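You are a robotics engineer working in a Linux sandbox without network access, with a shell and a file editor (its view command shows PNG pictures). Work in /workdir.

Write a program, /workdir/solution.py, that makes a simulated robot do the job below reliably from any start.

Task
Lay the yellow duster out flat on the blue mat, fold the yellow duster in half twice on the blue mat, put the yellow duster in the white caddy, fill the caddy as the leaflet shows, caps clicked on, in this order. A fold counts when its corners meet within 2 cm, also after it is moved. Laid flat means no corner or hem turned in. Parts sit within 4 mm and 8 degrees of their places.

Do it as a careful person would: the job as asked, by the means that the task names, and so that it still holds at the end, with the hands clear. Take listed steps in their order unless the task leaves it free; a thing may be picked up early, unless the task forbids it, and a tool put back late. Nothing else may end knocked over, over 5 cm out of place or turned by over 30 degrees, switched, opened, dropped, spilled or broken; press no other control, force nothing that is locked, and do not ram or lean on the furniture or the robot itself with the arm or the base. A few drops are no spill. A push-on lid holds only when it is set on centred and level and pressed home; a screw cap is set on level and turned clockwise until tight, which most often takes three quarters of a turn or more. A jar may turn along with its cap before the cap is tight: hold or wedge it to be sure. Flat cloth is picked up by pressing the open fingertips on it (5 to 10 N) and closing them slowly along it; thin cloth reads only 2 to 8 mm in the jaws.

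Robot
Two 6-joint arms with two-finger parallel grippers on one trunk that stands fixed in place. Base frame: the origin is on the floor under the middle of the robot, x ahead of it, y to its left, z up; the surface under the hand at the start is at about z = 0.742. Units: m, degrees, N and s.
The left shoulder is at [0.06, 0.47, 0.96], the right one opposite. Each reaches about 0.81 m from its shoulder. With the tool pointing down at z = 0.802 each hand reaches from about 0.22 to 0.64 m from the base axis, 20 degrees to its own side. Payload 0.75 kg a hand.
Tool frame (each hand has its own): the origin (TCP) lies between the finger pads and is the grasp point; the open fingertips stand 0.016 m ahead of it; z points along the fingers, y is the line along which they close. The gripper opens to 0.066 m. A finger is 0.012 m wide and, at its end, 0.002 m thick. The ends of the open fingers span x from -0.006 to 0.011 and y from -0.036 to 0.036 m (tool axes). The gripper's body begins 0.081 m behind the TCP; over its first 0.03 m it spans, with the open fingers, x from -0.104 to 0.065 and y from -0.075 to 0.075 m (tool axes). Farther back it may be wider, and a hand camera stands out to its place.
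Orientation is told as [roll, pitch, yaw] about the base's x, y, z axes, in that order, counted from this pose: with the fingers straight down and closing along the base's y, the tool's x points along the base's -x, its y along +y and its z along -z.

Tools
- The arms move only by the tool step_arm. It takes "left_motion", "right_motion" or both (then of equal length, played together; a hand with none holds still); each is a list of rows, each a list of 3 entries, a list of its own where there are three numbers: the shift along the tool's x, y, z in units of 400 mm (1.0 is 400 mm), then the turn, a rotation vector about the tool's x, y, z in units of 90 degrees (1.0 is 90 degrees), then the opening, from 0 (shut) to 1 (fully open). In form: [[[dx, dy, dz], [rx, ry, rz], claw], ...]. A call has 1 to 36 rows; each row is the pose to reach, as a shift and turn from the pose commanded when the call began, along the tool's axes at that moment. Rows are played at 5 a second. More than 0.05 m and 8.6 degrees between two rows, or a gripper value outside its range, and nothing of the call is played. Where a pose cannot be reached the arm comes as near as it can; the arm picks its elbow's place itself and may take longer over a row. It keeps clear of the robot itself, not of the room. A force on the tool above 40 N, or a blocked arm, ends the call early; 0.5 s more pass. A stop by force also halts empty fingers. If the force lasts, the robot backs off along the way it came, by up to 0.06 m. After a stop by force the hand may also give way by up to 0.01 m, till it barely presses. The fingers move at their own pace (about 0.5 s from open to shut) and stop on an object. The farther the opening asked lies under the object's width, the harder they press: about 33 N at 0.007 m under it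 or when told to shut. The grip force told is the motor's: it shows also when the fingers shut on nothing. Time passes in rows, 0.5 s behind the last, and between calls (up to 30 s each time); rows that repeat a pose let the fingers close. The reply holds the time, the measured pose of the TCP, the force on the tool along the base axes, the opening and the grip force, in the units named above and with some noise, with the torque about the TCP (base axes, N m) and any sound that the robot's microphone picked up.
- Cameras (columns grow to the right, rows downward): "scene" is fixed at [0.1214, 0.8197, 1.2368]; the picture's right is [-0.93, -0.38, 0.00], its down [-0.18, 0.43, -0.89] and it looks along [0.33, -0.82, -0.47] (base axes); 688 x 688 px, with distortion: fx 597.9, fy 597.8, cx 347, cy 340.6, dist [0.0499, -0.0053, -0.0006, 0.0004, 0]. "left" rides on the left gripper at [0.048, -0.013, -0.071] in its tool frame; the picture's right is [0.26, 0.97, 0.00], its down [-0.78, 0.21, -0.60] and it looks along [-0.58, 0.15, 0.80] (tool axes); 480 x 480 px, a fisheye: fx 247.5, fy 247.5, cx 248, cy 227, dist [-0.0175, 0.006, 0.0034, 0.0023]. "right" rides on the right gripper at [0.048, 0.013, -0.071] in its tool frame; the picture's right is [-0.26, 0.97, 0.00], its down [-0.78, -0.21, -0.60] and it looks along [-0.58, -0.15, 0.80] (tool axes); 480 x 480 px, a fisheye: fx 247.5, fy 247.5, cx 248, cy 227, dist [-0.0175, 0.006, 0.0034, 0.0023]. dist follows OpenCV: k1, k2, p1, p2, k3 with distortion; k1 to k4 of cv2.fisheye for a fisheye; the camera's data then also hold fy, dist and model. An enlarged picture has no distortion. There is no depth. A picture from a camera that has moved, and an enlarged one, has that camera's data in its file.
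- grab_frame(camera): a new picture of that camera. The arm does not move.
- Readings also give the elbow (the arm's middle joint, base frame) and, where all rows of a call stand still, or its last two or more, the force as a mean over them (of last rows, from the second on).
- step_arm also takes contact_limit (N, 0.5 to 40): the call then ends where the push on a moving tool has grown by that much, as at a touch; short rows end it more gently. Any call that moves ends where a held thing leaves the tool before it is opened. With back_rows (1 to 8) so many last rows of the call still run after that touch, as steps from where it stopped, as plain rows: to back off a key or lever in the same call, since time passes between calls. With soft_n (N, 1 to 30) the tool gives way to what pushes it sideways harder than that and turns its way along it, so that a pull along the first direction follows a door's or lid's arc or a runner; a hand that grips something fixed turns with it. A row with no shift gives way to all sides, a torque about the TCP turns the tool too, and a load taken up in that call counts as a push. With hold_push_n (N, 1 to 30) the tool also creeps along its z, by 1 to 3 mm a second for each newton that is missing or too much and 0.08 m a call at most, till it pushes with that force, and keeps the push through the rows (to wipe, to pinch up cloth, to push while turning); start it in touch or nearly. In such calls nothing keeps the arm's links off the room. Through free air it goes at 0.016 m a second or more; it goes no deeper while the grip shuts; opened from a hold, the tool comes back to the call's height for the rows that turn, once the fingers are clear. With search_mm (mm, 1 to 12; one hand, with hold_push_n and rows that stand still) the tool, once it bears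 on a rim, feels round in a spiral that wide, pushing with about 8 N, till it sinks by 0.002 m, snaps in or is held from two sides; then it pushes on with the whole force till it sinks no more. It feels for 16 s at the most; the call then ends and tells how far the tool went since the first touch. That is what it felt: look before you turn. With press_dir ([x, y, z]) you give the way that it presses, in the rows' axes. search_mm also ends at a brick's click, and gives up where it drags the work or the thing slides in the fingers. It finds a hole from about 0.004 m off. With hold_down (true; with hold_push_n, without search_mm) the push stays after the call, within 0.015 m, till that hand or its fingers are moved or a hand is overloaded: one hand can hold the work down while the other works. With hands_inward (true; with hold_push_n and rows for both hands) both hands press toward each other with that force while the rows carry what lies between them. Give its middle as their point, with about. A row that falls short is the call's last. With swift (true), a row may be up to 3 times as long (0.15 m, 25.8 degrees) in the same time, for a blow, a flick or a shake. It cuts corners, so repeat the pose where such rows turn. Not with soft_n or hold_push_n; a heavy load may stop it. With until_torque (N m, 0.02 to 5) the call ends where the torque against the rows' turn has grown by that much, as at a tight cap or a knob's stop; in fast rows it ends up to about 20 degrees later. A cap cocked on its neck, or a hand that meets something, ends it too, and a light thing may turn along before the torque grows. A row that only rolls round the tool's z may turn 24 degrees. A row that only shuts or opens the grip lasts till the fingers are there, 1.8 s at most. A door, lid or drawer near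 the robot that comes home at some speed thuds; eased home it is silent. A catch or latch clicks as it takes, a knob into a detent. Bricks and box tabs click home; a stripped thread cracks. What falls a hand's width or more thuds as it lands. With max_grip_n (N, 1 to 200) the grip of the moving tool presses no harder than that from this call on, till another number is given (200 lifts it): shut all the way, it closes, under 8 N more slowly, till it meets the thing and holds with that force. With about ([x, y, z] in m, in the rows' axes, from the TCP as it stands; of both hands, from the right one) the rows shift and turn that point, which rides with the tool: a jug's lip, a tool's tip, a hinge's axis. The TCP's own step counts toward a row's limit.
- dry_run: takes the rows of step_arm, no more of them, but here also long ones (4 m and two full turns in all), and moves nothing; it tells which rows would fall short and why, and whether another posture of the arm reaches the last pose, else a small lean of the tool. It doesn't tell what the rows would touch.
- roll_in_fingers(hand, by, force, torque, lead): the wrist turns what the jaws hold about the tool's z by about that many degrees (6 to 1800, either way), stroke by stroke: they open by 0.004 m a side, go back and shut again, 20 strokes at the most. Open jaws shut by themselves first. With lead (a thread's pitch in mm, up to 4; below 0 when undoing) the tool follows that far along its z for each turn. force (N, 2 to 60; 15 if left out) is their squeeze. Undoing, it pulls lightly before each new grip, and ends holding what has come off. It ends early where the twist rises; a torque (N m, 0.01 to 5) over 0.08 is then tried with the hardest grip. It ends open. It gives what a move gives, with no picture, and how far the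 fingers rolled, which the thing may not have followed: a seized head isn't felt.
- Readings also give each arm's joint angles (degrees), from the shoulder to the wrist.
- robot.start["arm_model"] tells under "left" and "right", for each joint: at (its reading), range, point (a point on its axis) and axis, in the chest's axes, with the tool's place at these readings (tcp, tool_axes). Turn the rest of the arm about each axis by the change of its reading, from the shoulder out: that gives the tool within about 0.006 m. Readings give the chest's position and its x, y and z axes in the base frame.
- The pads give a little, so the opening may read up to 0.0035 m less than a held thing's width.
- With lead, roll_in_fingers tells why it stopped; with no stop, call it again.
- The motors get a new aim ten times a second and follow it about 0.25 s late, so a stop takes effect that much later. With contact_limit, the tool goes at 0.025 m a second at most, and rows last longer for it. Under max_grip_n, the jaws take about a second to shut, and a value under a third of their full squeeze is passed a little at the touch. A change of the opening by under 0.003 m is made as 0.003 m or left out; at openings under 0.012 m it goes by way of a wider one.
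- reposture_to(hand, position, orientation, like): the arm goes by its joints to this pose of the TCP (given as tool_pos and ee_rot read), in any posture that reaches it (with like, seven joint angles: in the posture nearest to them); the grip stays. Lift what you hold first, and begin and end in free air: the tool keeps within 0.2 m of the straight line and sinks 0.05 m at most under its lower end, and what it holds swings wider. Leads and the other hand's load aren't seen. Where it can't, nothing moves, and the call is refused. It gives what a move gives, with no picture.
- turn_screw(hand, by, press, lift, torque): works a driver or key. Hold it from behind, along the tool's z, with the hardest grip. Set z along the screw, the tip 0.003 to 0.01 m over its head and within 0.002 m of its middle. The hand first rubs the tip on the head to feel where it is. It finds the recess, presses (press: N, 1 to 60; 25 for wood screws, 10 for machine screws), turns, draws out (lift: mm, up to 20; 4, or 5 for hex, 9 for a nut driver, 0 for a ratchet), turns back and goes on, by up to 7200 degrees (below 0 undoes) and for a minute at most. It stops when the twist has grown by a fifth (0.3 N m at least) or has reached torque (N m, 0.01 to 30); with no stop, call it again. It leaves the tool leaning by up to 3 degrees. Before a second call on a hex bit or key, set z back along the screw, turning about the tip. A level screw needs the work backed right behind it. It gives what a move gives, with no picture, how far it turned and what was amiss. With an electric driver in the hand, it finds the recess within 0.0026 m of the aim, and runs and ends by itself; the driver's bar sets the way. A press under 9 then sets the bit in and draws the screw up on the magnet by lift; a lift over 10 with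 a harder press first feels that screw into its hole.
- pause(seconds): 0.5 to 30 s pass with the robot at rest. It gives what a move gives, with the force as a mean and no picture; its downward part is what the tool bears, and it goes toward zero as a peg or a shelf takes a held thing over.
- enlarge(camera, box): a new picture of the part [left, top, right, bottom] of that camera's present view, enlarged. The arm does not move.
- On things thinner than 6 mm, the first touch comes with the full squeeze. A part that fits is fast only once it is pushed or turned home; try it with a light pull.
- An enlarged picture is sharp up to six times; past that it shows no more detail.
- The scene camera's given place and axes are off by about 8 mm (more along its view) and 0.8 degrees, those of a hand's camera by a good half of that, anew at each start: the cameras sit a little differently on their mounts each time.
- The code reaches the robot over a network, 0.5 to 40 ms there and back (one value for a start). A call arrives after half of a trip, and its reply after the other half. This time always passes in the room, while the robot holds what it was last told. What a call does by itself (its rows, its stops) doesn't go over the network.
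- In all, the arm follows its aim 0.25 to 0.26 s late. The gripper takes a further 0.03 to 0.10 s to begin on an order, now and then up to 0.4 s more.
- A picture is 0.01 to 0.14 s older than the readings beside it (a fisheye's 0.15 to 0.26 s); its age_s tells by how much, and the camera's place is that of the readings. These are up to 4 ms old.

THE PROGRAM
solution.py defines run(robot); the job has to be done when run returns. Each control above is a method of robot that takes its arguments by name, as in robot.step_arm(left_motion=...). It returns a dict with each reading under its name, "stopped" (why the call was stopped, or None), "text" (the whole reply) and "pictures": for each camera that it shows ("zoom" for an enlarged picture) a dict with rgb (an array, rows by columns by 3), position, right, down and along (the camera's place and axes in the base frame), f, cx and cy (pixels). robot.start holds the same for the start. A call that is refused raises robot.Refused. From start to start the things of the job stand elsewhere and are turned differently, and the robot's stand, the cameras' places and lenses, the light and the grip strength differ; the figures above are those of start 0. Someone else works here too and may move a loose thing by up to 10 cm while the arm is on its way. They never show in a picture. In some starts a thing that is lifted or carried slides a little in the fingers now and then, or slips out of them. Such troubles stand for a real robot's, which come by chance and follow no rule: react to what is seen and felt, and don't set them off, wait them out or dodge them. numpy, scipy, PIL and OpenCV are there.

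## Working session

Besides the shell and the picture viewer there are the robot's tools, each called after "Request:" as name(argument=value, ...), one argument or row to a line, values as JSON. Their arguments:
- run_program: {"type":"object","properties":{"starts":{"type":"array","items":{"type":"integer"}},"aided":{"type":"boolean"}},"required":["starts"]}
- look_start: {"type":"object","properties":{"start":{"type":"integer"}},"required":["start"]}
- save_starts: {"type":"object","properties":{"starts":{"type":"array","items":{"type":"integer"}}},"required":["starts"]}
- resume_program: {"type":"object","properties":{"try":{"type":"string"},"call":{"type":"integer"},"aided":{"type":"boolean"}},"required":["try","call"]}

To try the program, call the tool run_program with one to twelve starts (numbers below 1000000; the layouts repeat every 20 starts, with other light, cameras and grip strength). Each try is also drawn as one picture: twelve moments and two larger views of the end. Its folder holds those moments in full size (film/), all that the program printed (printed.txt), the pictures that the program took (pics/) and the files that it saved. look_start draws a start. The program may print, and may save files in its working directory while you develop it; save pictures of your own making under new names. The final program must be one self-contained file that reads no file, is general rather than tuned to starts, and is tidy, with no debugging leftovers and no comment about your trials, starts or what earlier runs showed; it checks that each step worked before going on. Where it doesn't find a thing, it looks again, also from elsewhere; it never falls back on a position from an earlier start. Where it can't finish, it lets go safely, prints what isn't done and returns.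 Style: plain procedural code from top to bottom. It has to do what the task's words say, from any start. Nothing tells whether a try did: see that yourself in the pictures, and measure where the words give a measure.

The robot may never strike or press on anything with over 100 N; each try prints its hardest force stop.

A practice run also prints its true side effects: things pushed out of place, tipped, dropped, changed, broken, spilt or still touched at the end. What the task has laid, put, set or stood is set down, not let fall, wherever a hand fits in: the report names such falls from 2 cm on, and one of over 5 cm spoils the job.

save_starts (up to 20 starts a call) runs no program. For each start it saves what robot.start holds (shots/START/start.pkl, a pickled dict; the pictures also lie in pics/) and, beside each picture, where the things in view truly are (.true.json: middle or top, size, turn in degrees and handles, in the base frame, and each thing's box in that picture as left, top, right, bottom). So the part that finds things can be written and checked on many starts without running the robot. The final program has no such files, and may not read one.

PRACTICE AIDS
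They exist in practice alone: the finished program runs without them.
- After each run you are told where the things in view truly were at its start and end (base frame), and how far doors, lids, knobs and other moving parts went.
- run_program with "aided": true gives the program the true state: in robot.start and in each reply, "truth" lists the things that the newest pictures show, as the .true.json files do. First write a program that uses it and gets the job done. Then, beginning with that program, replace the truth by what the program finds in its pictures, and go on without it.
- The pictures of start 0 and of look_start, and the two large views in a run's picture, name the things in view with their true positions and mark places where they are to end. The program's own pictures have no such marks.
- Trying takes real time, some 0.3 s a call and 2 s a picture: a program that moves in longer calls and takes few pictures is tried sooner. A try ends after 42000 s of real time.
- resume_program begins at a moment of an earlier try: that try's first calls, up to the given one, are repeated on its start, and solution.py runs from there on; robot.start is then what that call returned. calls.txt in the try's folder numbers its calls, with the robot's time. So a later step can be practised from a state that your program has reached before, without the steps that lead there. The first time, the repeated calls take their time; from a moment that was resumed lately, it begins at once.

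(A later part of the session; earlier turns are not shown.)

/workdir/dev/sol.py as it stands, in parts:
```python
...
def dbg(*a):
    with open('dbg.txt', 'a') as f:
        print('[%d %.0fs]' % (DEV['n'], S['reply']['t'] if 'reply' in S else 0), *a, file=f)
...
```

View /workdir/v/a.png

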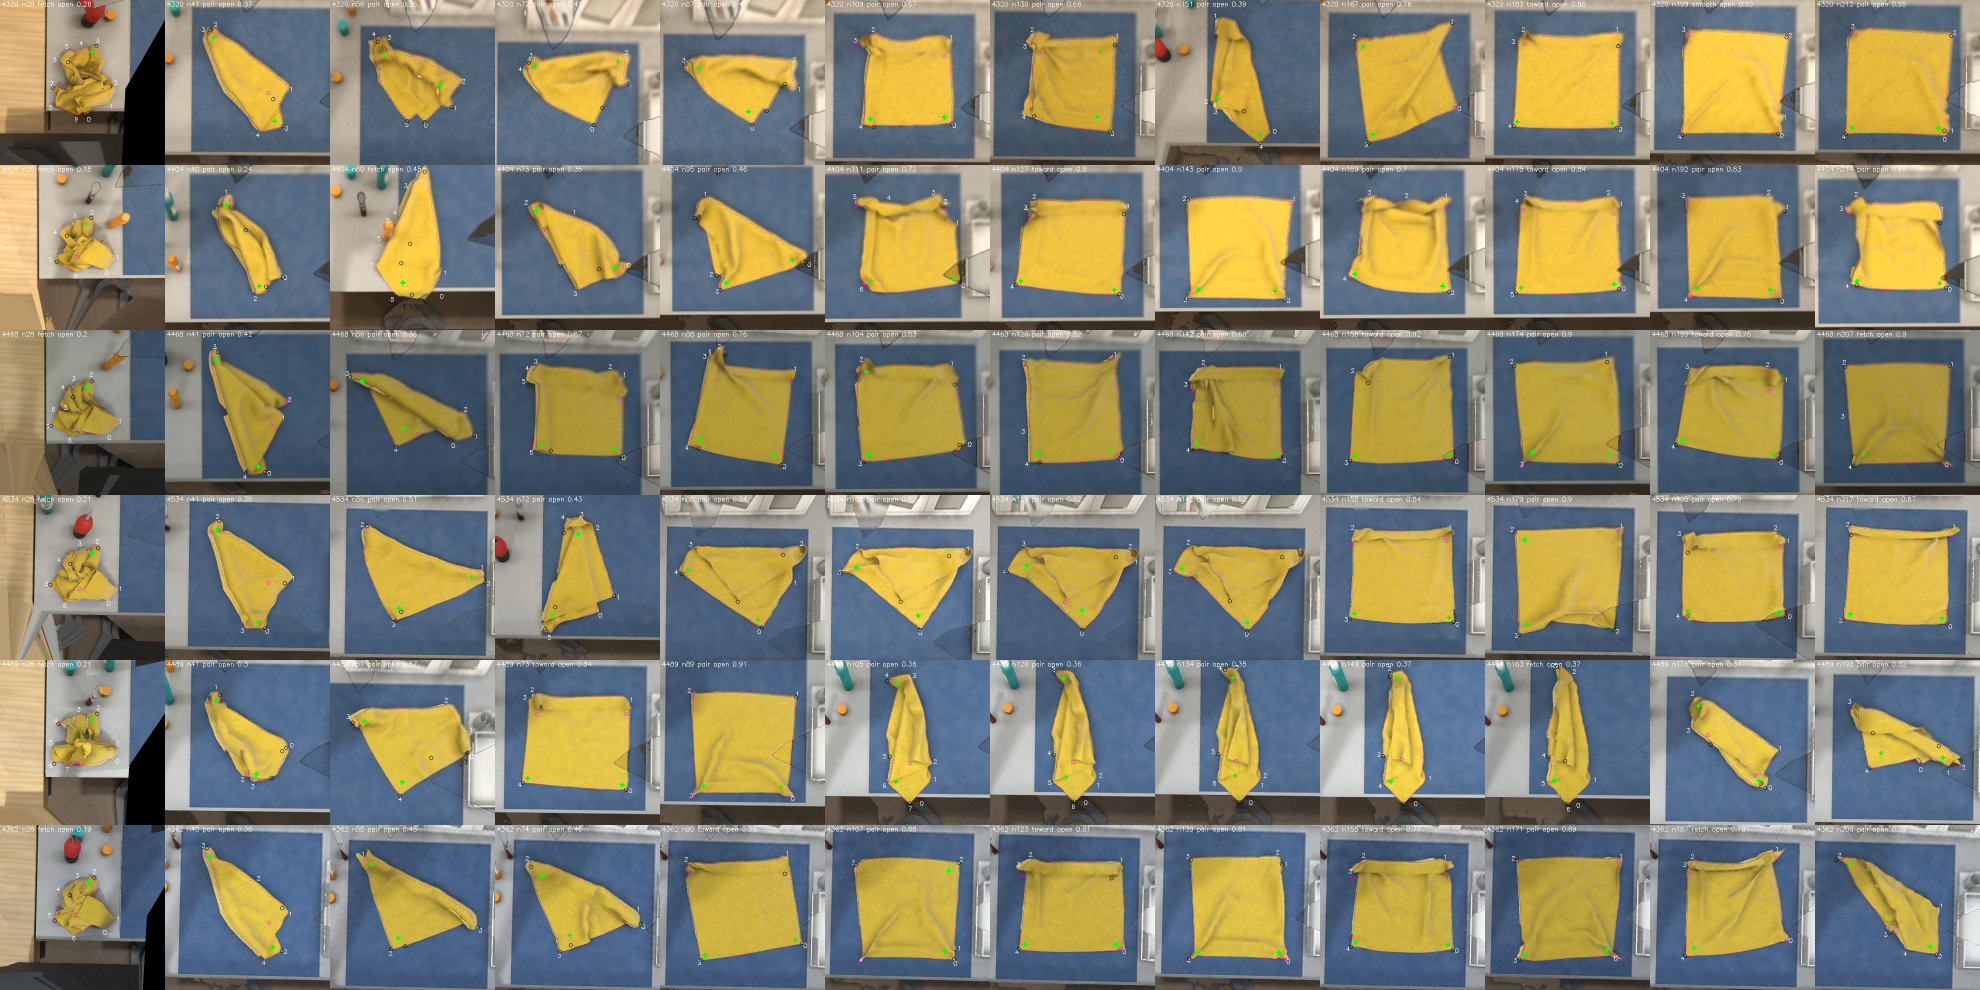

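```bash
cd /workdir && for s in 4341 4383 4446 4557; do echo == $s; head -1 runs/040_start$s/dbg.txt; sed -n '/T FLAT/,$p' runs/040_start$s/dbg.txt | grep -vE "CHECK| P |T (pinched|down|hang|pushed|first|over|tilted|pressed|pin |shut|align0|wall|in )" | sed 's/np\.float64//g; s/np\.int64//g; s/\.0\b//g; s/, /,/g' | cut -c1-170; done
```

```text
== 4341
[24 18s] 1 regrasp 0.002 middle hang
[127 203s] T FLAT 0.97 [306,314,313,314,439,443] [[373,231,8],[679,231,11],[680,-83,1],[367,-83,1]]
[131 212s] nip ('l',18,-91,0.0023,17.4,[-5,1,-6]) ('r',18,89,0.0023,17.5,[-3,-3,-8])
[141 225s] T FOLD1 0.53 [17,318,32,317,303,330] [[375,236,8],[381,250,1],[365,-67,1],[394,-80,2]]
[141 225s] TB {'left': (0),'right': (3)} {'left': (1),'right': (2)}
[144 228s] pulls [6,14] [-29,13] z [(8),(2)] [(1),(1)]
[150 235s] slid ('l',[-1,1,2],[6,14],[1,2],[6,14,1]) ('r',[0,1,2],[-29,13],[-1,2],[-29,12,0])
[154 237s] T align1 0.51 [6,318,4,317,317,318] [[380,249,7],[381,250,1],[364,-67,1],[367,-68,4]]
[154 237s] pulls [1,1] [-3,1] z [(7),(4)] [(1),(1)]
[157 240s] T ALIGNED 0.51 [6,318,4,317,317,318] [[380,249,7],[381,250,1],[364,-67,1],[367,-68,4]]
[157 240s] mid err [-8.5  1.5]
[164 249s] slid ('r',[1,0,1],[12,-1],[5,-3],[14,-4,-0])
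[172 259s] nip ('l',18,-3,0.0074,19,[-3,4,-9]) ('r',42,12,0.0018,16.7,[-8,-1,-9])
[178 266s] regrasp 0.0031
[179 268s] T lifted 0.42 [9,272,10,264,268,269] [[381,226,7],[377,231,1],[364,-41,1],[372,-38,6]]
[189 278s] T FOLD2 0.27 [9,32,11,22,28,24] [[385,145,9],[388,148,1],[367,124,3],[378,126,1]]
[200 292s] T lifted 0.24 [18,32,11,17,22,25] [[382,137,13],[389,148,1],[367,125,3],[378,126,1]]
[211 307s] T TRAY 0.27 [29,35,17,23,14,36] [[445,-153,16],[471,-155,4],[436,-156,6],[441,-173,5]]
[211 307s] wall 2075
== 4383
[24 20s] 3 plain -0.003 ridge low
[114 186s] T FLAT 0.95 [309,315,309,305,438,438] [[360,107,10],[356,-202,2],[671,-201,1],[665,108,7]]
[118 196s] nip ('l',18,-91,0.0023,16.7,[-2,3,-9]) ('r',18,89,0.0025,18.8,[-4,-2,-7])
[128 209s] T FOLD1 0.53 [316,32,319,16,305,329] [[367,93,10],[383,-223,3],[353,-212,3],[374,106,5]]
[128 209s] TB {'left': (0),'right': (1)} {'left': (3),'right': (2)}
[131 213s] pulls [7,13] [-30,11] z [(10),(3)] [(5),(3)]
[136 219s] slid ('l',[-1,1,3],[7,13],[1,3],[8,13,0]) ('r',[-1,-0,3],[-30,11],[-2,1],[-31,11,1])
[140 221s] T align1 0.5 [318,4,319,6,319,318] [[373,106,10],[355,-211,5],[353,-212,2],[374,106,4]]
[140 221s] pulls [1,0] [-2,-1] z [(10),(5)] [(4),(2)]
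[143 224s] T ALIGNED 0.5 [318,4,319,6,319,318] [[373,106,10],[355,-211,5],[353,-212,2],[374,106,4]]
[143 224s] mid err [-8.9  2.1]
[150 235s] slid ('l',[1,-3,4],[16,-1],[5,1],[15,-2,-1])
[160 247s] nip ('l',30,-4,0.0027,27.8,[-2,8,-12]) ('r',12,-4,0.0095,16.3,[-6,-2,-11])
[161 249s] T lifted 0.43 [264,11,267,9,263,268] [[372,82,11],[348,-181,6],[338,-180,3],[369,86,3]]
[171 260s] T FOLD2 0.26 [21,14,5,8,13,17] [[357,45,14],[356,29,1],[356,43,1],[356,45,6]]
[176 270s] STOP stopped in row 1 (right hand): the held thing left the tool; the commanded pose is now the measured one
[176 272s] nip ('r',18,90,0,0.7,[0,0,0])
[182 280s] nip ('r',18,90,0.0097,15.2,[-6,-1,-10])
[183 281s] T lifted 0.25 [20,15,7,34,34,18] [[352,10,11],[357,27,1],[358,42,1],[361,43,7]]
[196 298s] T TRAY 0.24 [28,20,7,44,45,22] [[449,-328,20],[454,-306,4],[460,-287,4],[463,-287,10]]
[196 298s] wall 1858
== 4446
[24 21s] 6 plain 0.002 corner hang
[100 167s] T FLAT 0.97 [309,298,311,315,444,427] [[641,-206,1],[621,102,19],[323,104,12],[326,-207,5]]
[104 177s] nip ('l',18,-89,0,23.7,[-3,2,-7]) ('r',18,91,0.0023,18.8,[-3,-2,-6])
[105 177s] STOP stopped in row 3 (left hand): the held thing left the tool; the commanded pose is now the measured one
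[110 186s] nip ('l',18,-89,0.0021,18.2,[-3,4,-12])
[122 202s] T FOLD1 0.55 [317,30,316,29,318,318] [[323,-222,3],[314,95,1],[343,96,10],[352,-220,7]]
[122 202s] TB {'left': (2),'right': (3)} {'left': (1),'right': (0)}
[125 206s] pulls [-29,-0] [-29,-1] z [(10),(7)] [(1),(3)]
[131 213s] slid ('l',[-1,1,3],[-29,-0],[-3,-0],[-30,-0,1]) ('r',[2,-2,4],[-29,-1],[-4,-4],[-28,-0,8])
[135 216s] T align1 0.52 [317,13,315,29,315,318] [[323,-222,3],[313,95,1],[324,93,7],[352,-220,6]]
[135 216s] pulls [-11,2] [-29,-1] z [(7),(6)] [(1),(3)]
[141 222s] slid ('l',[1,2,3],[-11,2],[-1,-0],[-11,1,1]) ('r',[-0,-3,3],[-29,-1],[-5,-3],[-30,-2,8])
[145 225s] T align2 0.51 [317,7,316,28,314,319] [[323,-222,3],[313,95,1],[316,92,6],[351,-221,5]]
[145 225s] pulls [-3,3] [-28,-0] z [(6),(5)] [(1),(3)]
[151 232s] slid ('l',[-1,1,3],[-3,3],[-1,1],[-2,2,1]) ('r',[-1,-4,3],[-28,-0],[-6,-4],[-28,0,9])
[155 234s] T align3 0.51 [317,7,317,28,315,319] [[323,-222,3],[313,95,1],[317,93,6],[351,-221,5]]
[155 234s] pulls [-4,2] [-28,-0] z [(6),(5)] [(1),(3)]
[158 237s] T ALIGNED 0.51 [317,7,317,28,315,319] [[323,-222,3],[313,95,1],[317,93,6],[351,-221,5]]
[158 237s] mid err [-14.3   1.1]
[164 247s] slid ('l',[1,0,3],[16,1],[10,4],[21,3,0])
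[172 257s] nip ('l',36,3,0,8.2,[2,6,-9]) ('r',18,3,0.0099,16.6,[-7,-0,-11])
[173 258s] T lifted 0.47 [305,24,284,35,292,299] [[335,-215,2],[331,89,1],[349,76,9],[369,-207,6]]
[176 262s] LOST ['right']
[178 264s] short right [0.472 0.12 ] 0.5 0.07
[186 279s] T FOLD2 0.24 [54,34,56,47,29,86] [[522,-79,1],[482,-42,1],[497,-70,13],[509,-124,6]]
[197 294s] T lifted 0.24 [51,34,48,48,19,78] [[522,-79,1],[477,-54,6],[503,-77,1],[509,-125,3]]
[210 313s] T TRAY 0.24 [49,47,48,68,21,76] [[443,-290,4],[399,-273,16],[431,-306,4],[408,-348,7]]
[210 313s] wall 1990
== 4557
[24 19s] 11 upright -0.003 ridge low
[186 325s] T FLAT 0.97 [312,315,304,308,441,434] [[620,-218,5],[308,-214,1],[315,101,6],[618,89,28]]
[190 334s] nip ('l',18,-92,0.0023,18.6,[-2,3,-7]) ('r',18,88,0.0023,18.1,[-4,-1,-6])
[200 348s] T FOLD1 0.52 [31,318,17,318,304,330] [[309,-210,2],[337,-223,2],[318,94,7],[327,107,1]]
[200 348s] TB {'left': (2),'right': (1)} {'left': (3),'right': (0)}
[203 352s] pulls [9,13] [-28,13] z [(7),(2)] [(1),(2)]
[209 358s] slid ('l',[-0,1,2],[9,13],[2,1],[9,13,1]) ('r',[-0,-2,3],[-28,13],[-1,-1],[-28,13,1])
[213 361s] T align1 0.51 [4,316,6,319,316,318] [[309,-210,2],[313,-210,4],[325,106,6],[328,108,1]]
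[213 361s] pulls [3,2] [-4,0] z [(6),(4)] [(1),(2)]
[218 365s] slid ('l',[-0,-1,2],[3,2],[3,2],[0,0,0]) ('r',[1,-1,3],[-4,0],[-0,-1],[-5,1,0])
[222 367s] T align2 0.51 [4,316,7,319,316,318] [[309,-210,2],[313,-210,4],[325,106,7],[328,108,1]]
[222 367s] pulls [3,2] [-4,0] z [(7),(4)] [(1),(2)]
[228 372s] slid ('l',[-2,-1,2],[3,2],[3,2],[1,-0,-0]) ('r',[0,-2,3],[-4,0],[-1,-1],[-4,1,1])
[232 374s] T align3 0.51 [4,316,7,319,316,318] [[309,-210,2],[313,-210,4],[325,106,7],[328,108,1]]
[232 374s] pulls [3,2] [-4,0] z [(7),(4)] [(1),(2)]
[235 377s] T ALIGNED 0.51 [4,316,7,319,316,318] [[309,-210,2],[313,-210,4],[325,106,7],[328,108,1]]
[235 377s] mid err [-7.   1.4]
[242 387s] slid ('l',[1,-0,3],[12,-1],[6,3],[12,0,-0])
[249 396s] nip ('l',2,-3,0.0023,18.3,[-1,3,-8])
[255 403s] STOP stopped in row 1 (right hand): the held thing left the tool; the commanded pose is now the measured one
[255 406s] nip ('r',18,-3,0,0,[0,0,0])
[256 407s] T lifted 0.41 [15,259,7,247,251,255] [[292,-174,2],[305,-182,3],[305,77,7],[304,73,1]]
[259 411s] LOST ['left']
[262 418s] short left [ 0.331 -0.195] 0.44 0.025
[271 432s] T FOLD2 0.23 [57,46,22,40,21,57] [[551,5,9],[497,23,1],[543,23,1],[550,44,1]]
[276 444s] nip ('r',18,78,0.0016,17.6,[-7,1,-8])
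[277 445s] T lifted 0.23 [58,46,21,40,23,56] [[551,5,12],[497,23,1],[543,23,1],[549,43,1]]
[288 459s] T TRAY 0.3 [49,154,8,126,121,158] [[434,-266,29],[449,-306,6],[469,-153,5],[475,-150,1]]
[288 459s] wall 2888
```

```bash
cd /workdir
python3 - <<'E'
import glob,re,cv2,numpy as np
ims=[]
for d in sorted(glob.glob('runs/035_*')+glob.glob('runs/040_*')):
    L=open(d+'/dbg.txt').read().split('\n'); k=int(d[-4:])//20%12
    par=([4,4,0][k%3],[8,3][k//3%2]) if '035' in d else (4,8,'big')
    for l in L:
        m=re.match(r'\[(\d+) .*STEP (\d+) (spread|smoothed) ([\d.]+) (\[.*?\]) (\[.*?\]) \(([\d.]+), (.*)\)',l)
        if m: print(d[5:8],d[-4:],par,m.group(3),m.group(4),m.group(7),m.group(5).replace('.0',''),m.group(6).replace('True','1').replace('False','0'),m.group(8))
E
```

```text
035 4087 (4, 8) spread 0.974 0.95 [307, 293, 302, 322] [1, 0, 1, 1] [312, 302, 312, 317, 441, 438]
035 4087 (4, 8) spread 0.966 0.95 [291, 292, 319, 318] [1, 1, 1, 1] [297, 318, 314, 291, 430, 433]
035 4087 (4, 8) smoothed 0.993 0.98 [309, 316, 316, 317] [1, 1, 1, 1] [305, 318, 315, 313, 446, 439]
035 4108 (4, 8) spread 0.963 0.95 [286, 307, 313, 301] [1, 1, 1, 1] [315, 307, 298, 313, 439, 434]
035 4108 (4, 8) smoothed 0.983 0.97 [300, 316, 313, 304] [1, 1, 1, 1] [315, 303, 314, 316, 444, 438]
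035 4122 (0, 8) spread 0.979 0.95 [297, 310, 313, 304] [1, 1, 1, 1] [312, 303, 305, 311, 437, 435]
035 4122 (0, 8) smoothed 0.988 0.96 [299, 316, 314, 306] [1, 1, 1, 1] [314, 308, 307, 315, 440, 440]
035 4144 (4, 3) spread 0.899 0.87 [310, 269, 314, 311] [0, 1, 1, 1] [307, 310, 268, 311, 429, 416]
035 4144 (4, 3) smoothed 0.953 0.92 [317, 285, 310, 316] [1, 1, 1, 1] [310, 308, 277, 315, 427, 429]
035 4144 (4, 3) spread 0.975 0.95 [301, 294, 314, 327] [1, 1, 1, 1] [299, 316, 310, 303, 443, 424]
035 4144 (4, 3) smoothed 0.995 0.96 [302, 309, 317, 323] [1, 1, 1, 1] [298, 316, 316, 315, 442, 438]
035 4161 (4, 3) spread 0.98 0.96 [288, 295, 321, 313] [1, 1, 1, 1] [311, 303, 303, 319, 430, 444]
035 4161 (4, 3) spread 0.944 0.92 [288, 308, 318, 306] [1, 1, 1, 1] [306, 313, 305, 297, 429, 434]
035 4161 (4, 3) smoothed 0.984 0.96 [312, 303, 316, 318] [1, 1, 1, 1] [304, 313, 308, 315, 433, 444]
035 4183 (0, 3) spread 0.977 0.96 [302, 302, 316, 304] [1, 1, 1, 1] [296, 302, 311, 299, 415, 439]
035 4206 (4, 8) spread 0.987 0.97 [306, 309, 317, 305] [1, 1, 1, 1] [307, 307, 307, 314, 441, 433]
035 4238 (4, 8) spread 0.968 0.96 [313, 277, 309, 318] [1, 1, 1, 1] [311, 319, 315, 277, 431, 433]
035 4238 (4, 8) spread 0.907 0.89 [266, 297, 315, 294] [1, 1, 1, 1] [298, 291, 299, 315, 433, 417]
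035 4238 (4, 8) spread 0.929 0.91 [305, 297, 309, 312] [0, 1, 1, 1] [301, 311, 303, 301, 432, 428]
035 4240 (0, 8) spread 0.959 0.94 [290, 313, 317, 315] [1, 1, 1, 1] [317, 293, 310, 318, 440, 435]
035 4240 (0, 8) smoothed 0.971 0.96 [302, 316, 318, 312] [1, 1, 1, 1] [318, 302, 309, 318, 445, 436]
035 4273 (4, 3) spread 0.992 0.98 [295, 303, 314, 317] [1, 1, 1, 1] [315, 306, 312, 318, 446, 439]
035 4273 (4, 3) smoothed 0.997 0.98 [304, 306, 317, 319] [1, 1, 1, 1] [317, 311, 311, 318, 446, 443]
035 4285 (4, 3) spread 0.979 0.96 [313, 294, 305, 311] [1, 1, 1, 1] [314, 307, 307, 314, 442, 436]
035 4285 (4, 3) smoothed 0.989 0.97 [315, 302, 306, 313] [1, 1, 1, 1] [316, 313, 305, 314, 444, 439]
035 4317 (0, 3) spread 0.982 0.95 [300, 313, 309, 316] [1, 1, 1, 1] [305, 314, 314, 303, 428, 446]
040 4320 (4, 8, 'big') spread 0.93 0.92 [293, 292, 306, 305] [1, 1, 1, 1] [299, 307, 291, 294, 436, 406]
040 4320 (4, 8, 'big') smoothed 0.97 0.95 [305, 310, 306, 310] [0, 1, 0, 1] [290, 305, 299, 291, 439, 397]
040 4341 (4, 8, 'big') spread 0.971 0.95 [303, 284, 310, 311] [1, 1, 1, 1] [308, 314, 312, 288, 432, 432]
040 4341 (4, 8, 'big') smoothed 0.983 0.97 [305, 300, 313, 309] [1, 1, 1, 1] [306, 314, 313, 314, 439, 443]
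040 4362 (4, 8, 'big') spread 0.901 0.88 [261, 294, 311, 283] [1, 1, 0, 1] [314, 297, 289, 294, 427, 416]
040 4362 (4, 8, 'big') spread 0.838 0.81 [298, 279, 309, 260] [0, 1, 0, 1] [289, 290, 300, 278, 402, 416]
040 4362 (4, 8, 'big') spread 0.908 0.89 [294, 282, 297, 313] [1, 1, 1, 1] [294, 310, 299, 304, 428, 425]
040 4383 (4, 8, 'big') smoothed 0.974 0.94 [317, 316, 310, 296] [1, 1, 1, 1] [316, 293, 289, 307, 423, 427]
040 4383 (4, 8, 'big') spread 0.95 0.92 [294, 288, 303, 313] [1, 1, 1, 1] [300, 308, 315, 292, 430, 429]
040 4383 (4, 8, 'big') smoothed 0.975 0.95 [309, 298, 310, 314] [1, 1, 1, 1] [309, 315, 309, 305, 438, 438]
040 4404 (4, 8, 'big') spread 0.922 0.9 [280, 298, 312, 294] [1, 1, 0, 1] [294, 299, 300, 313, 430, 423]
040 4404 (4, 8, 'big') spread 0.85 0.83 [272, 273, 300, 301] [1, 1, 1, 1] [269, 270, 292, 297, 384, 413]
040 4425 (4, 8, 'big') smoothed 0.913 0.9 [288, 316, 285, 316] [1, 1, 1, 1] [306, 256, 318, 260, 404, 406]
040 4425 (4, 8, 'big') spread 0.946 0.94 [289, 290, 314, 305] [0, 1, 0, 1] [313, 309, 302, 288, 435, 422]
040 4425 (4, 8, 'big') spread 0.882 0.88 [301, 284, 292, 314] [0, 1, 1, 1] [297, 297, 314, 296, 429, 423]
040 4446 (4, 8, 'big') spread 0.969 0.94 [291, 308, 315, 289] [1, 1, 1, 1] [315, 292, 300, 309, 437, 422]
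040 4446 (4, 8, 'big') smoothed 0.998 0.97 [310, 314, 312, 303] [1, 1, 1, 1] [309, 298, 311, 315, 444, 427]
040 4468 (4, 8, 'big') spread 0.925 0.9 [295, 282, 321, 279] [1, 1, 1, 1] [306, 283, 311, 297, 411, 434]
040 4468 (4, 8, 'big') spread 0.908 0.9 [304, 264, 293, 312] [1, 1, 1, 1] [302, 285, 306, 318, 432, 423]
040 4489 (4, 8, 'big') spread 0.92 0.91 [283, 307, 315, 304] [0, 1, 1, 1] [314, 307, 294, 305, 436, 426]
040 4512 (4, 8, 'big') spread 0.92 0.91 [270, 304, 321, 295] [0, 1, 1, 1] [297, 318, 305, 284, 421, 429]
040 4512 (4, 8, 'big') spread 0.905 0.89 [314, 278, 290, 318] [1, 0, 1, 1] [310, 280, 299, 316, 428, 423]
040 4512 (4, 8, 'big') spread 0.915 0.9 [268, 306, 318, 298] [1, 1, 1, 1] [287, 315, 303, 279, 417, 420]
040 4534 (4, 8, 'big') spread 0.921 0.9 [314, 291, 300, 312] [1, 1, 1, 1] [303, 313, 311, 290, 424, 436]
040 4557 (4, 8, 'big') spread 0.968 0.95 [311, 290, 302, 318] [1, 1, 1, 1] [308, 318, 311, 303, 442, 436]
040 4557 (4, 8, 'big') smoothed 0.98 0.96 [313, 297, 303, 317] [1, 1, 1, 1] [307, 318, 313, 309, 443, 439]
040 4557 (4, 8, 'big') spread 0.881 0.88 [301, 280, 285, 317] [0, 0, 1, 1] [297, 317, 303, 292, 429, 426]
040 4557 (4, 8, 'big') spread 0.972 0.94 [287, 311, 309, 313] [1, 1, 1, 1] [309, 293, 302, 308, 433, 424]
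040 4557 (4, 8, 'big') smoothed 1.01 0.97 [314, 318, 310, 317] [1, 1, 1, 1] [312, 315, 304, 308, 441, 434]
```

```bash
cd /workdir; ls; wc -l src/*.py dev/e14.py dev/devtools.py; cat src/a_head.py src/b_kin.py src/c_motion.py
```

```text
build.py
dev
mont.py
peeks.py
pics
runs
shots
snaps.py
solution.py
src
start0
v
    30 src/a_head.py
   162 src/b_kin.py
   201 src/c_motion.py
   143 src/d_camera.py
   149 src/e_calib.py
   101 src/f_clear.py
   151 src/g_clothsee.py
   253 src/h_clothdo.py
   161 src/i_unfold.py
   172 src/j_fold.py
   278 src/k_partsee.py
   481 src/l_partdo.py
   131 dev/e14.py
   133 dev/devtools.py
  2546 total
"""Lay out and fold the duster, put it in the caddy, then stand the cleaning kit in the caddy's wells.

Lengths are in metres and angles in degrees unless a name says otherwise. All poses are true poses in
the base frame: the motion layer makes up for joint offsets, sag and friction.
"""
import cv2
import numpy as np
from scipy import ndimage
from scipy.optimize import least_squares
from scipy.spatial.transform import Rotation

HANDS = ("left", "right")
SIDE = {"left": 1, "right": -1}
OTHER = {"left": "right", "right": "left"}
UP = np.array([0.0, 0.0, 1.0])

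MAT_Z = 0.742
TABLE_Z = 0.740
MAT_HALF = np.array([0.2193, 0.2143])

JAW = 0.066
TIP = np.array([0.0025, 0.0, 0.016])     # middle of the fingertips, tool frame

S = {}                                   # everything that is learnt while the program runs


class GiveUp(Exception):
    """A step cannot be finished."""


# ---------------------------------------------------------------- geometry and kinematics

DOWN = np.diag([-1.0, 1.0, -1.0])
FLANGE = np.array([[0.0, 0.0, 1.0], [0.0, 1.0, 0.0], [-1.0, 0.0, 0.0]])
SOFTNESS = np.radians([0, 0.15, 0.165, 0, 0.5, 0])      # how far the joints that bear weight give to a newton metre
ARM_SPAN = 0.592                         # farthest shoulder-to-wrist distance that is used


def rotvec(v):
    return cv2.Rodrigues(np.asarray(v, float))[0]


def rotlog(R):
    return Rotation.from_matrix(R).as_rotvec()


def turn_z(deg):
    return rotvec([0, 0, np.radians(deg)])


def unit(v):
    v = np.asarray(v, float)
    return v / (np.linalg.norm(v, axis=-1, keepdims=True) + 1e-12)


def norm(v):
    return np.linalg.norm(v, axis=-1)


def wrap(deg, period=360):
    return (deg + period / 2) % period - period / 2


def angle_of(v):
    return np.degrees(np.arctan2(v[1], v[0]))


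def direction(deg):
    return np.array([np.cos(np.radians(deg)), np.sin(np.radians(deg))])


def at_height(xy, z):
    return np.array([xy[0], xy[1], z])


def facing(heading, tilt=0.0, twist=0.0):
    """Tool axes with the fingers leaning by tilt toward heading; without twist they close level, across it."""
    return turn_z(heading) @ rotvec([0, -np.radians(tilt), 0]) @ turn_z(twist) @ DOWN


def bearing(hand, p):
    return angle_of(np.asarray(p)[:2] - S["shoulder"][hand][:2])


def forward(hand, q):
    """TCP, tool axes and the joints' axes and points for six joint angles (radians)."""
    s = -SIDE[hand]
    shoulder = S["shoulder"][hand]
    R1 = rotvec([0, 0, s * q[0]])
    R2 = R1 @ rotvec([0, q[1], 0])
    R3 = R2 @ rotvec([0, q[2] - np.pi / 2, 0])
    R5 = R3 @ rotvec([s * q[3], 0, 0]) @ rotvec([0, q[4], 0])
    elbow = shoulder + R2 @ [0.06, 0, 0.3]
    wrist = elbow + 0.3 * R3[:, 0]
    R = R5 @ rotvec([s * q[5], 0, 0]) @ FLANGE
    return wrist + 0.2 * R[:, 2], R, (R1[:, 1], R5[:, 1], elbow, wrist)


def inverse(hand, p, R, near=None):
    """Joint angles (radians) for a tool pose, in the wrist posture nearest to near."""
    s = -SIDE[hand]
    w = p - 0.2 * R[:, 2] - S["shoulder"][hand]
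    yaw, out, d = np.arctan2(w[1], w[0]), np.hypot(w[0], w[1]), norm(w)
    upper, lower, crank = np.hypot(0.06, 0.3), 0.3, np.arctan2(0.06, 0.3)
    at_shoulder = np.arccos(np.clip((upper ** 2 + d ** 2 - lower ** 2) / (2 * upper * d), -1, 1))
    at_elbow = np.arccos(np.clip((upper ** 2 + lower ** 2 - d ** 2) / (2 * upper * lower), -1, 1))
    q2, q3 = np.arctan2(out, w[2]) - at_shoulder - crank, np.pi - at_elbow + crank
    M = (rotvec([0, 0, yaw]) @ rotvec([0, q2 + q3 - np.pi / 2, 0])).T @ R @ FLANGE.T
    roll, pitch = np.arctan2(M[1, 0], -M[2, 0]), np.arccos(np.clip(M[0, 0], -1, 1))
    twist = np.arctan2(M[0, 1], M[0, 2])
    both = wrap(np.array([[s * yaw, q2, q3, s * roll, pitch, s * twist],
                          [s * yaw, q2, q3, s * roll + np.pi, -pitch, s * twist + np.pi]]), 2 * np.pi)
    return both[np.argmin(np.abs(both[:, 3] - (0 if near is None else near[3])))]


def reachable(hand, p, R, margin=0.0):
    d = norm(p - 0.2 * R[:, 2] - S["shoulder"][hand])
    q = np.degrees(inverse(hand, p, R))
    return (0.16 < d < ARM_SPAN - margin and q[1] - np.degrees(S["offset"][hand][1]) < 69 - 200 * margin
            and 8 < q[4] < 120 and abs(q[5]) < 165 and abs(q[3]) < 80)


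def least_tilt(hand, points, heading, most=45, margin=0.012, least=0):
    """The smallest lean toward heading with which the hand reaches all the points, or None."""
    for tilt in np.arange(least, most + 0.1, 2.5):
        if all(reachable(hand, p, facing(heading, tilt), margin) for p in points):
            return tilt
    return None


def pressed(hand, goal, force):
    """The pose to aim at so that the soft arm bears straight down on goal with a force."""
    q = inverse(hand, *goal[:2])
    p, _, (hinge, wrist_hinge, elbow, wrist) = forward(hand, q)
    for joint, axis, point in ((1, hinge, S["shoulder"][hand]), (2, hinge, elbow), (4, wrist_hinge, wrist)):
        q[joint] -= force * SOFTNESS[joint] * np.cross(axis, p - point)[2]
    return (*forward(hand, q)[:2], goal[2])


def sag(hand, q):
    """How far gravity pulls each joint off its command (radians)."""
    p, R, (hinge, wrist_hinge, elbow, wrist) = forward(hand, q)
    shoulder = S["shoulder"][hand]
    loads = [(7.8, (shoulder + elbow) / 2), (6.9, (elbow + wrist) / 2), (8.8, wrist + 0.07 * R[:, 2] - 0.01 * R[:, 0])]

    def torque(axis, point, first):
        return sum(w * (axis[1] * (c - point)[0] - axis[0] * (c - point)[1]) for w, c in loads[first:])

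    return SOFTNESS * [0, torque(hinge, shoulder, 0), torque(hinge, elbow, 1), 0, torque(wrist_hinge, wrist, 2), 0]


def hand_balls(p, R, opening):
    """Balls (x, y, z, radius) that fill out a hand."""
    half = opening / 2
    local = np.array([[0.002, half + 0.003, 0.008, 0.009], [0.002, half + 0.009, -0.012, 0.014], [0.0, half + 0.016, -0.036, 0.021],
                      [0.0, half + 0.018, -0.064, 0.024], [0.0, 0.05, -0.10, 0.032]])
    local = np.vstack([local, local * [1, -1, 1, 1],
                       [[0.05, 0, -0.082, 0.026], [0, 0, -0.105, 0.04], [0, 0, -0.15, 0.04], [0, 0, -0.2, 0.04],
                        [-0.05, 0, -0.135, 0.025], [-0.088, 0, -0.122, 0.036]]])
    return np.c_[p + local[:, :3] @ R.T, local[:, 3]]


def finger_points(p, R, opening):
    """Points along the edges of the slim ends of the two fingers."""
    tip = np.array([[0.008, 0, 0.016], [0.008, 0.003, 0.016], [-0.004, 0, 0.016], [-0.004, 0.003, 0.016]])
    knee = np.array([[0.012, 0, -0.014], [0.012, 0.023, -0.014], [-0.015, 0, -0.014], [-0.015, 0.012, -0.014]])
    finger = np.linspace(tip, knee, 6).reshape(-1, 3) + [0, opening / 2, 0]
    return p + np.vstack([finger, finger * [1, -1, 1]]) @ R.T


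def fine_balls(p, R, opening):
    """Like hand_balls, with the ends of the fingers traced closely."""
    points, balls = finger_points(p, R, opening), hand_balls(p, R, opening)
    return np.vstack([np.c_[points, np.zeros(len(points))], balls[balls[:, 3] > 0.02]])


def arm_balls(hand, p, R, opening):
    elbow, wrist = forward(hand, inverse(hand, p, R))[2][2:]
    return np.vstack([hand_balls(p, R, opening), np.c_[np.linspace(elbow, wrist, 7), np.full(7, 0.04)]])


def gap(balls, others):
    """The least distance between two sets of balls."""
    if not len(others):
        return 1.0
    return (norm(balls[:, None, :3] - others[None, :, :3]) - balls[:, None, 3] - others[None, :, 3]).min()


def arms_gap(left, right):
    return gap(arm_balls("left", *left), arm_balls("right", *right))


# ---------------------------------------------------------------- motion

FRICTION = np.radians([0.28, 0.27, 0.48, 0.14, 0.14, 0.34])     # how far a moving joint trails its command, without load


def begin(robot):
    start = robot.start
    chest = np.array(start["chest position"])
    S.clear()
    S.update(robot=robot, shoulder={}, offset={}, mount={}, mount_read={}, command={}, aim={}, lead={},
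             joints={}, lens=start["pictures"], gain={}, scene_fix=np.zeros(6), parts={}, tables={}, adrift=set(), clicks=0)
    S.update({"last seen": {}, "stowed": set(), "side shift": np.zeros(3)})
    for hand in HANDS:
        S["shoulder"][hand] = np.round(chest, 2) + [0.06, 0.47 * SIDE[hand], 0]
        S["offset"][hand] = np.zeros(6)
        S["lead"][hand] = np.zeros(6)
    take_readings(start)
    for hand in HANDS:
        p, R = read_pose(hand)
        picture = start["pictures"][hand]
        S["mount_read"][hand] = (R.T @ (picture["position"] - p), R.T @ camera_axes(picture))
        S["mount"][hand] = np.zeros(6)
        S["aim"][hand] = (p, R, min(start[hand + "_grip_width"], JAW))
        lose_track(hand)


def read_pose(hand):
    reply = S["reply"]
    R = Rotation.from_euler("xyz", reply[hand + "_ee_rot"], degrees=True).as_matrix() @ DOWN
    return np.array(reply[hand + "_tool_pos"]), R


def take_readings(reply):
    S["reply"] = reply
    S["clicks"] += any(sound in str(reply.get("heard")) for sound in ("click", "snap"))
    for hand in HANDS:
        told = np.radians(np.delete(reply[hand + "_joint angles"], 2))
        S["joints"][hand] = inverse(hand, *read_pose(hand), told)


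def pose(hand):
    """Where the TCP truly is, and its axes."""
    return forward(hand, S["joints"][hand] + S["offset"][hand])[:2]


def width(hand):
    return S["reply"][hand + "_grip_width"]


def tcp_for(tips, R):
    """The TCP that puts the middle of the fingertips at tips."""
    return np.asarray(tips, float) - R @ TIP


def friction(hand, q):
    return FRICTION + [0, 0.5, 0, 0, 0, 0] * np.abs(sag(hand, q))


def command_for(hand, q):
    """The pose to command so that the motors come to the angles q."""
    return forward(hand, q - sag(hand, q) + friction(hand, q) * S["lead"][hand])[:2]


def lose_track(hand, opening=None):
    """After a move that the robot ended or steered by itself, go on from where the hand is."""
    S["aim"][hand] = (*pose(hand), S["aim"][hand][2] if opening is None else opening)
    S["lead"][hand] = np.zeros(6)
    S["command"][hand] = command_for(hand, S["joints"][hand])
    S["adrift"].add(hand)


def find_track(hand):
    """In free air, command a pose outright, so that the commanded pose is known again and the wrist is not flipped."""
    q = inverse(hand, *read_pose(hand))
    p, R = command_for(hand, q)
    try:
        reply = S["robot"].reposture_to(hand=hand, position=p.tolist(), like=np.insert(np.degrees(q), 2, 0).tolist(),
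                                        orientation=Rotation.from_matrix(R @ DOWN).as_euler("xyz", degrees=True).tolist())
    except S["robot"].Refused:
        return
    take_readings(reply)
    S["command"][hand] = (p, R)
    S["adrift"].discard(hand)


def send(rows, **options):
    """Play commanded poses (position, axes, opening), as many for each hand. Returns why it stopped, or None."""
    count = len(next(iter(rows.values())))
    size = int(np.ceil(count / np.ceil(count / 36)))
    for first in range(0, count, size):
        motions = {}
        for hand, poses in rows.items():
            p0, R0 = S["command"][hand]
            motions[hand + "_motion"] = [
                [(R0.T @ (p - p0) / 0.4).tolist(), (rotlog(R0.T @ R) / (np.pi / 2)).tolist(),
                 float(np.clip(opening / JAW, 0, 1))] for p, R, opening in poses[first:first + size]]
        reply = S["robot"].step_arm(**motions, **options)
        take_readings(reply)
        stopped = reply["stopped"] or ("out of reach" if "out of reach" in reply["text"] else None)
        for hand, poses in rows.items():
            S["command"][hand] = poses[first:first + size][-1][:2]
            if stopped or "hold_push_n" in options:
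                lose_track(hand, poses[first:first + size][-1][2])
        if stopped:
            return stopped
    return None


def follow(paths, hold=0, **options):
    """Move through true poses, one a row, and then rest for hold rows."""
    rows = {}
    for hand, path in paths.items():
        before = inverse(hand, *S["aim"][hand][:2], S["joints"][hand])
        rows[hand] = []
        for p, R, opening in path:
            q = inverse(hand, p, R, before)
            lead = S["lead"][hand]
            extra = (lead - np.clip(lead, -1, 1)) * np.exp(-np.abs(q - before).max() / np.radians(12))
            S["lead"][hand] = np.clip(lead + (q - before) / np.radians(0.12), np.minimum(extra, 0) - 1, np.maximum(extra, 0) + 1)
            rows[hand].append((*command_for(hand, q - S["offset"][hand]), opening))
            before = q
        S["aim"][hand] = path[-1]
    rows = split_long_rows(rows, 3 if options.get("swift") else 1)
    return send({hand: r + [r[-1]] * hold for hand, r in rows.items()}, **options)


def blend(a, b, t):
    return a[0] + (b[0] - a[0]) * t, a[1] @ rotvec(rotlog(a[1].T @ b[1]) * t), a[2] + (b[2] - a[2]) * t


def stride(a, b, step, turn):
    return max(norm(b[0] - a[0]) / step, np.degrees(norm(rotlog(a[1].T @ b[1]))) / turn)


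def split_long_rows(rows, scale):
    last = {hand: (*S["command"][hand], r[0][2]) for hand, r in rows.items()}
    out = {hand: [] for hand in rows}
    for i in range(len(next(iter(rows.values())))):
        parts = int(max(stride(last[h], rows[h][i], 0.0495 * scale, 8.5 * scale) for h in rows)) + 1
        for hand in rows:
            out[hand] += [blend(last[hand], rows[hand][i], k / parts) for k in range(1, parts + 1)]
            last[hand] = rows[hand][i]
    return out


def move(goals, step=0.042, turn=7.2, hold=0, **options):
    """Move hands along straight lines through waypoints (position, axes, opening); None keeps a value."""
    ways = {}
    for hand, points in goals.items():
        ways[hand] = [S["aim"][hand]]
        for point in points if isinstance(points, list) else [points]:
            point = tuple(point) + (None,) * (3 - len(point))
            ways[hand].append(tuple(old if new is None else new for old, new in zip(ways[hand][-1], point)))
    legs = max(len(way) for way in ways.values()) - 1
    for way in ways.values():
        way += [way[-1]] * (legs + 1 - len(way))
    lengths = [max(max(stride(w[i], w[i + 1], step, turn), abs(w[i + 1][2] - w[i][2]) / 0.03, 1e-3)
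                   for w in ways.values()) for i in range(legs)]
    ends = np.cumsum([0] + lengths)
    count = int(np.ceil(ends[-1] + (1.0 if ends[-1] > 1 else 0)))
    pace = np.minimum(1, np.minimum(np.arange(count) + 0.7, (count - np.arange(count) - 0.5) / 1.3))
    marks = np.interp(np.cumsum(pace) / pace.sum() * ends[-1], ends, np.arange(legs + 1))
    paths = {hand: [blend(way[min(int(m), legs - 1)], way[min(int(m), legs - 1) + 1], m - min(int(m), legs - 1))
                    for m in marks] for hand, way in ways.items()}
    return follow(paths, hold, **options)


def set_jaws(openings, rows=1, hold=0, **options):
    """Open or shut the fingers over so many rows while the arms hold their commands."""
    poses = {}
    for hand, opening in openings.items():
        p, R, before = S["aim"][hand]
        poses[hand] = [(*S["command"][hand], o) for o in list(np.linspace(before, opening, rows + 1)[1:]) + [opening] * hold]
        S["aim"][hand] = (p, R, opening)
    return send(poses, **options)


def miss(hand):
    """From where the TCP is to where it should be."""
    return S["aim"][hand][0] - pose(hand)[0]


def settle(hands, tolerance=0.001, tries=3, slack=0.0):
    """Take out what sag and friction have left of the error, in free air. The height may stay off by slack."""
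    for _ in range(tries):
        rows = {}
        for hand in hands:
            p, R, opening = S["aim"][hand]
            p = p - np.clip(miss(hand)[2], -slack, slack) * UP
            if norm(p - pose(hand)[0]) < tolerance and norm(rotlog(R.T @ pose(hand)[1])) < np.radians(1):
                continue
            now = S["joints"][hand]
            q = inverse(hand, p, R, now) - S["offset"][hand]
            lead = (inverse(hand, *S["command"][hand], now) + sag(hand, now) - now) / friction(hand, now)
            way = np.sign(q - now) * (np.abs(q - now) > np.radians(0.07))
            S["lead"][hand] = np.where(way == 0, 0.8 * lead, way * np.clip(way * lead, 0.85, 3))
            rows[hand] = [(*command_for(hand, q), opening)]
        if not rows:
            return
        send(split_long_rows(rows, 1))
```

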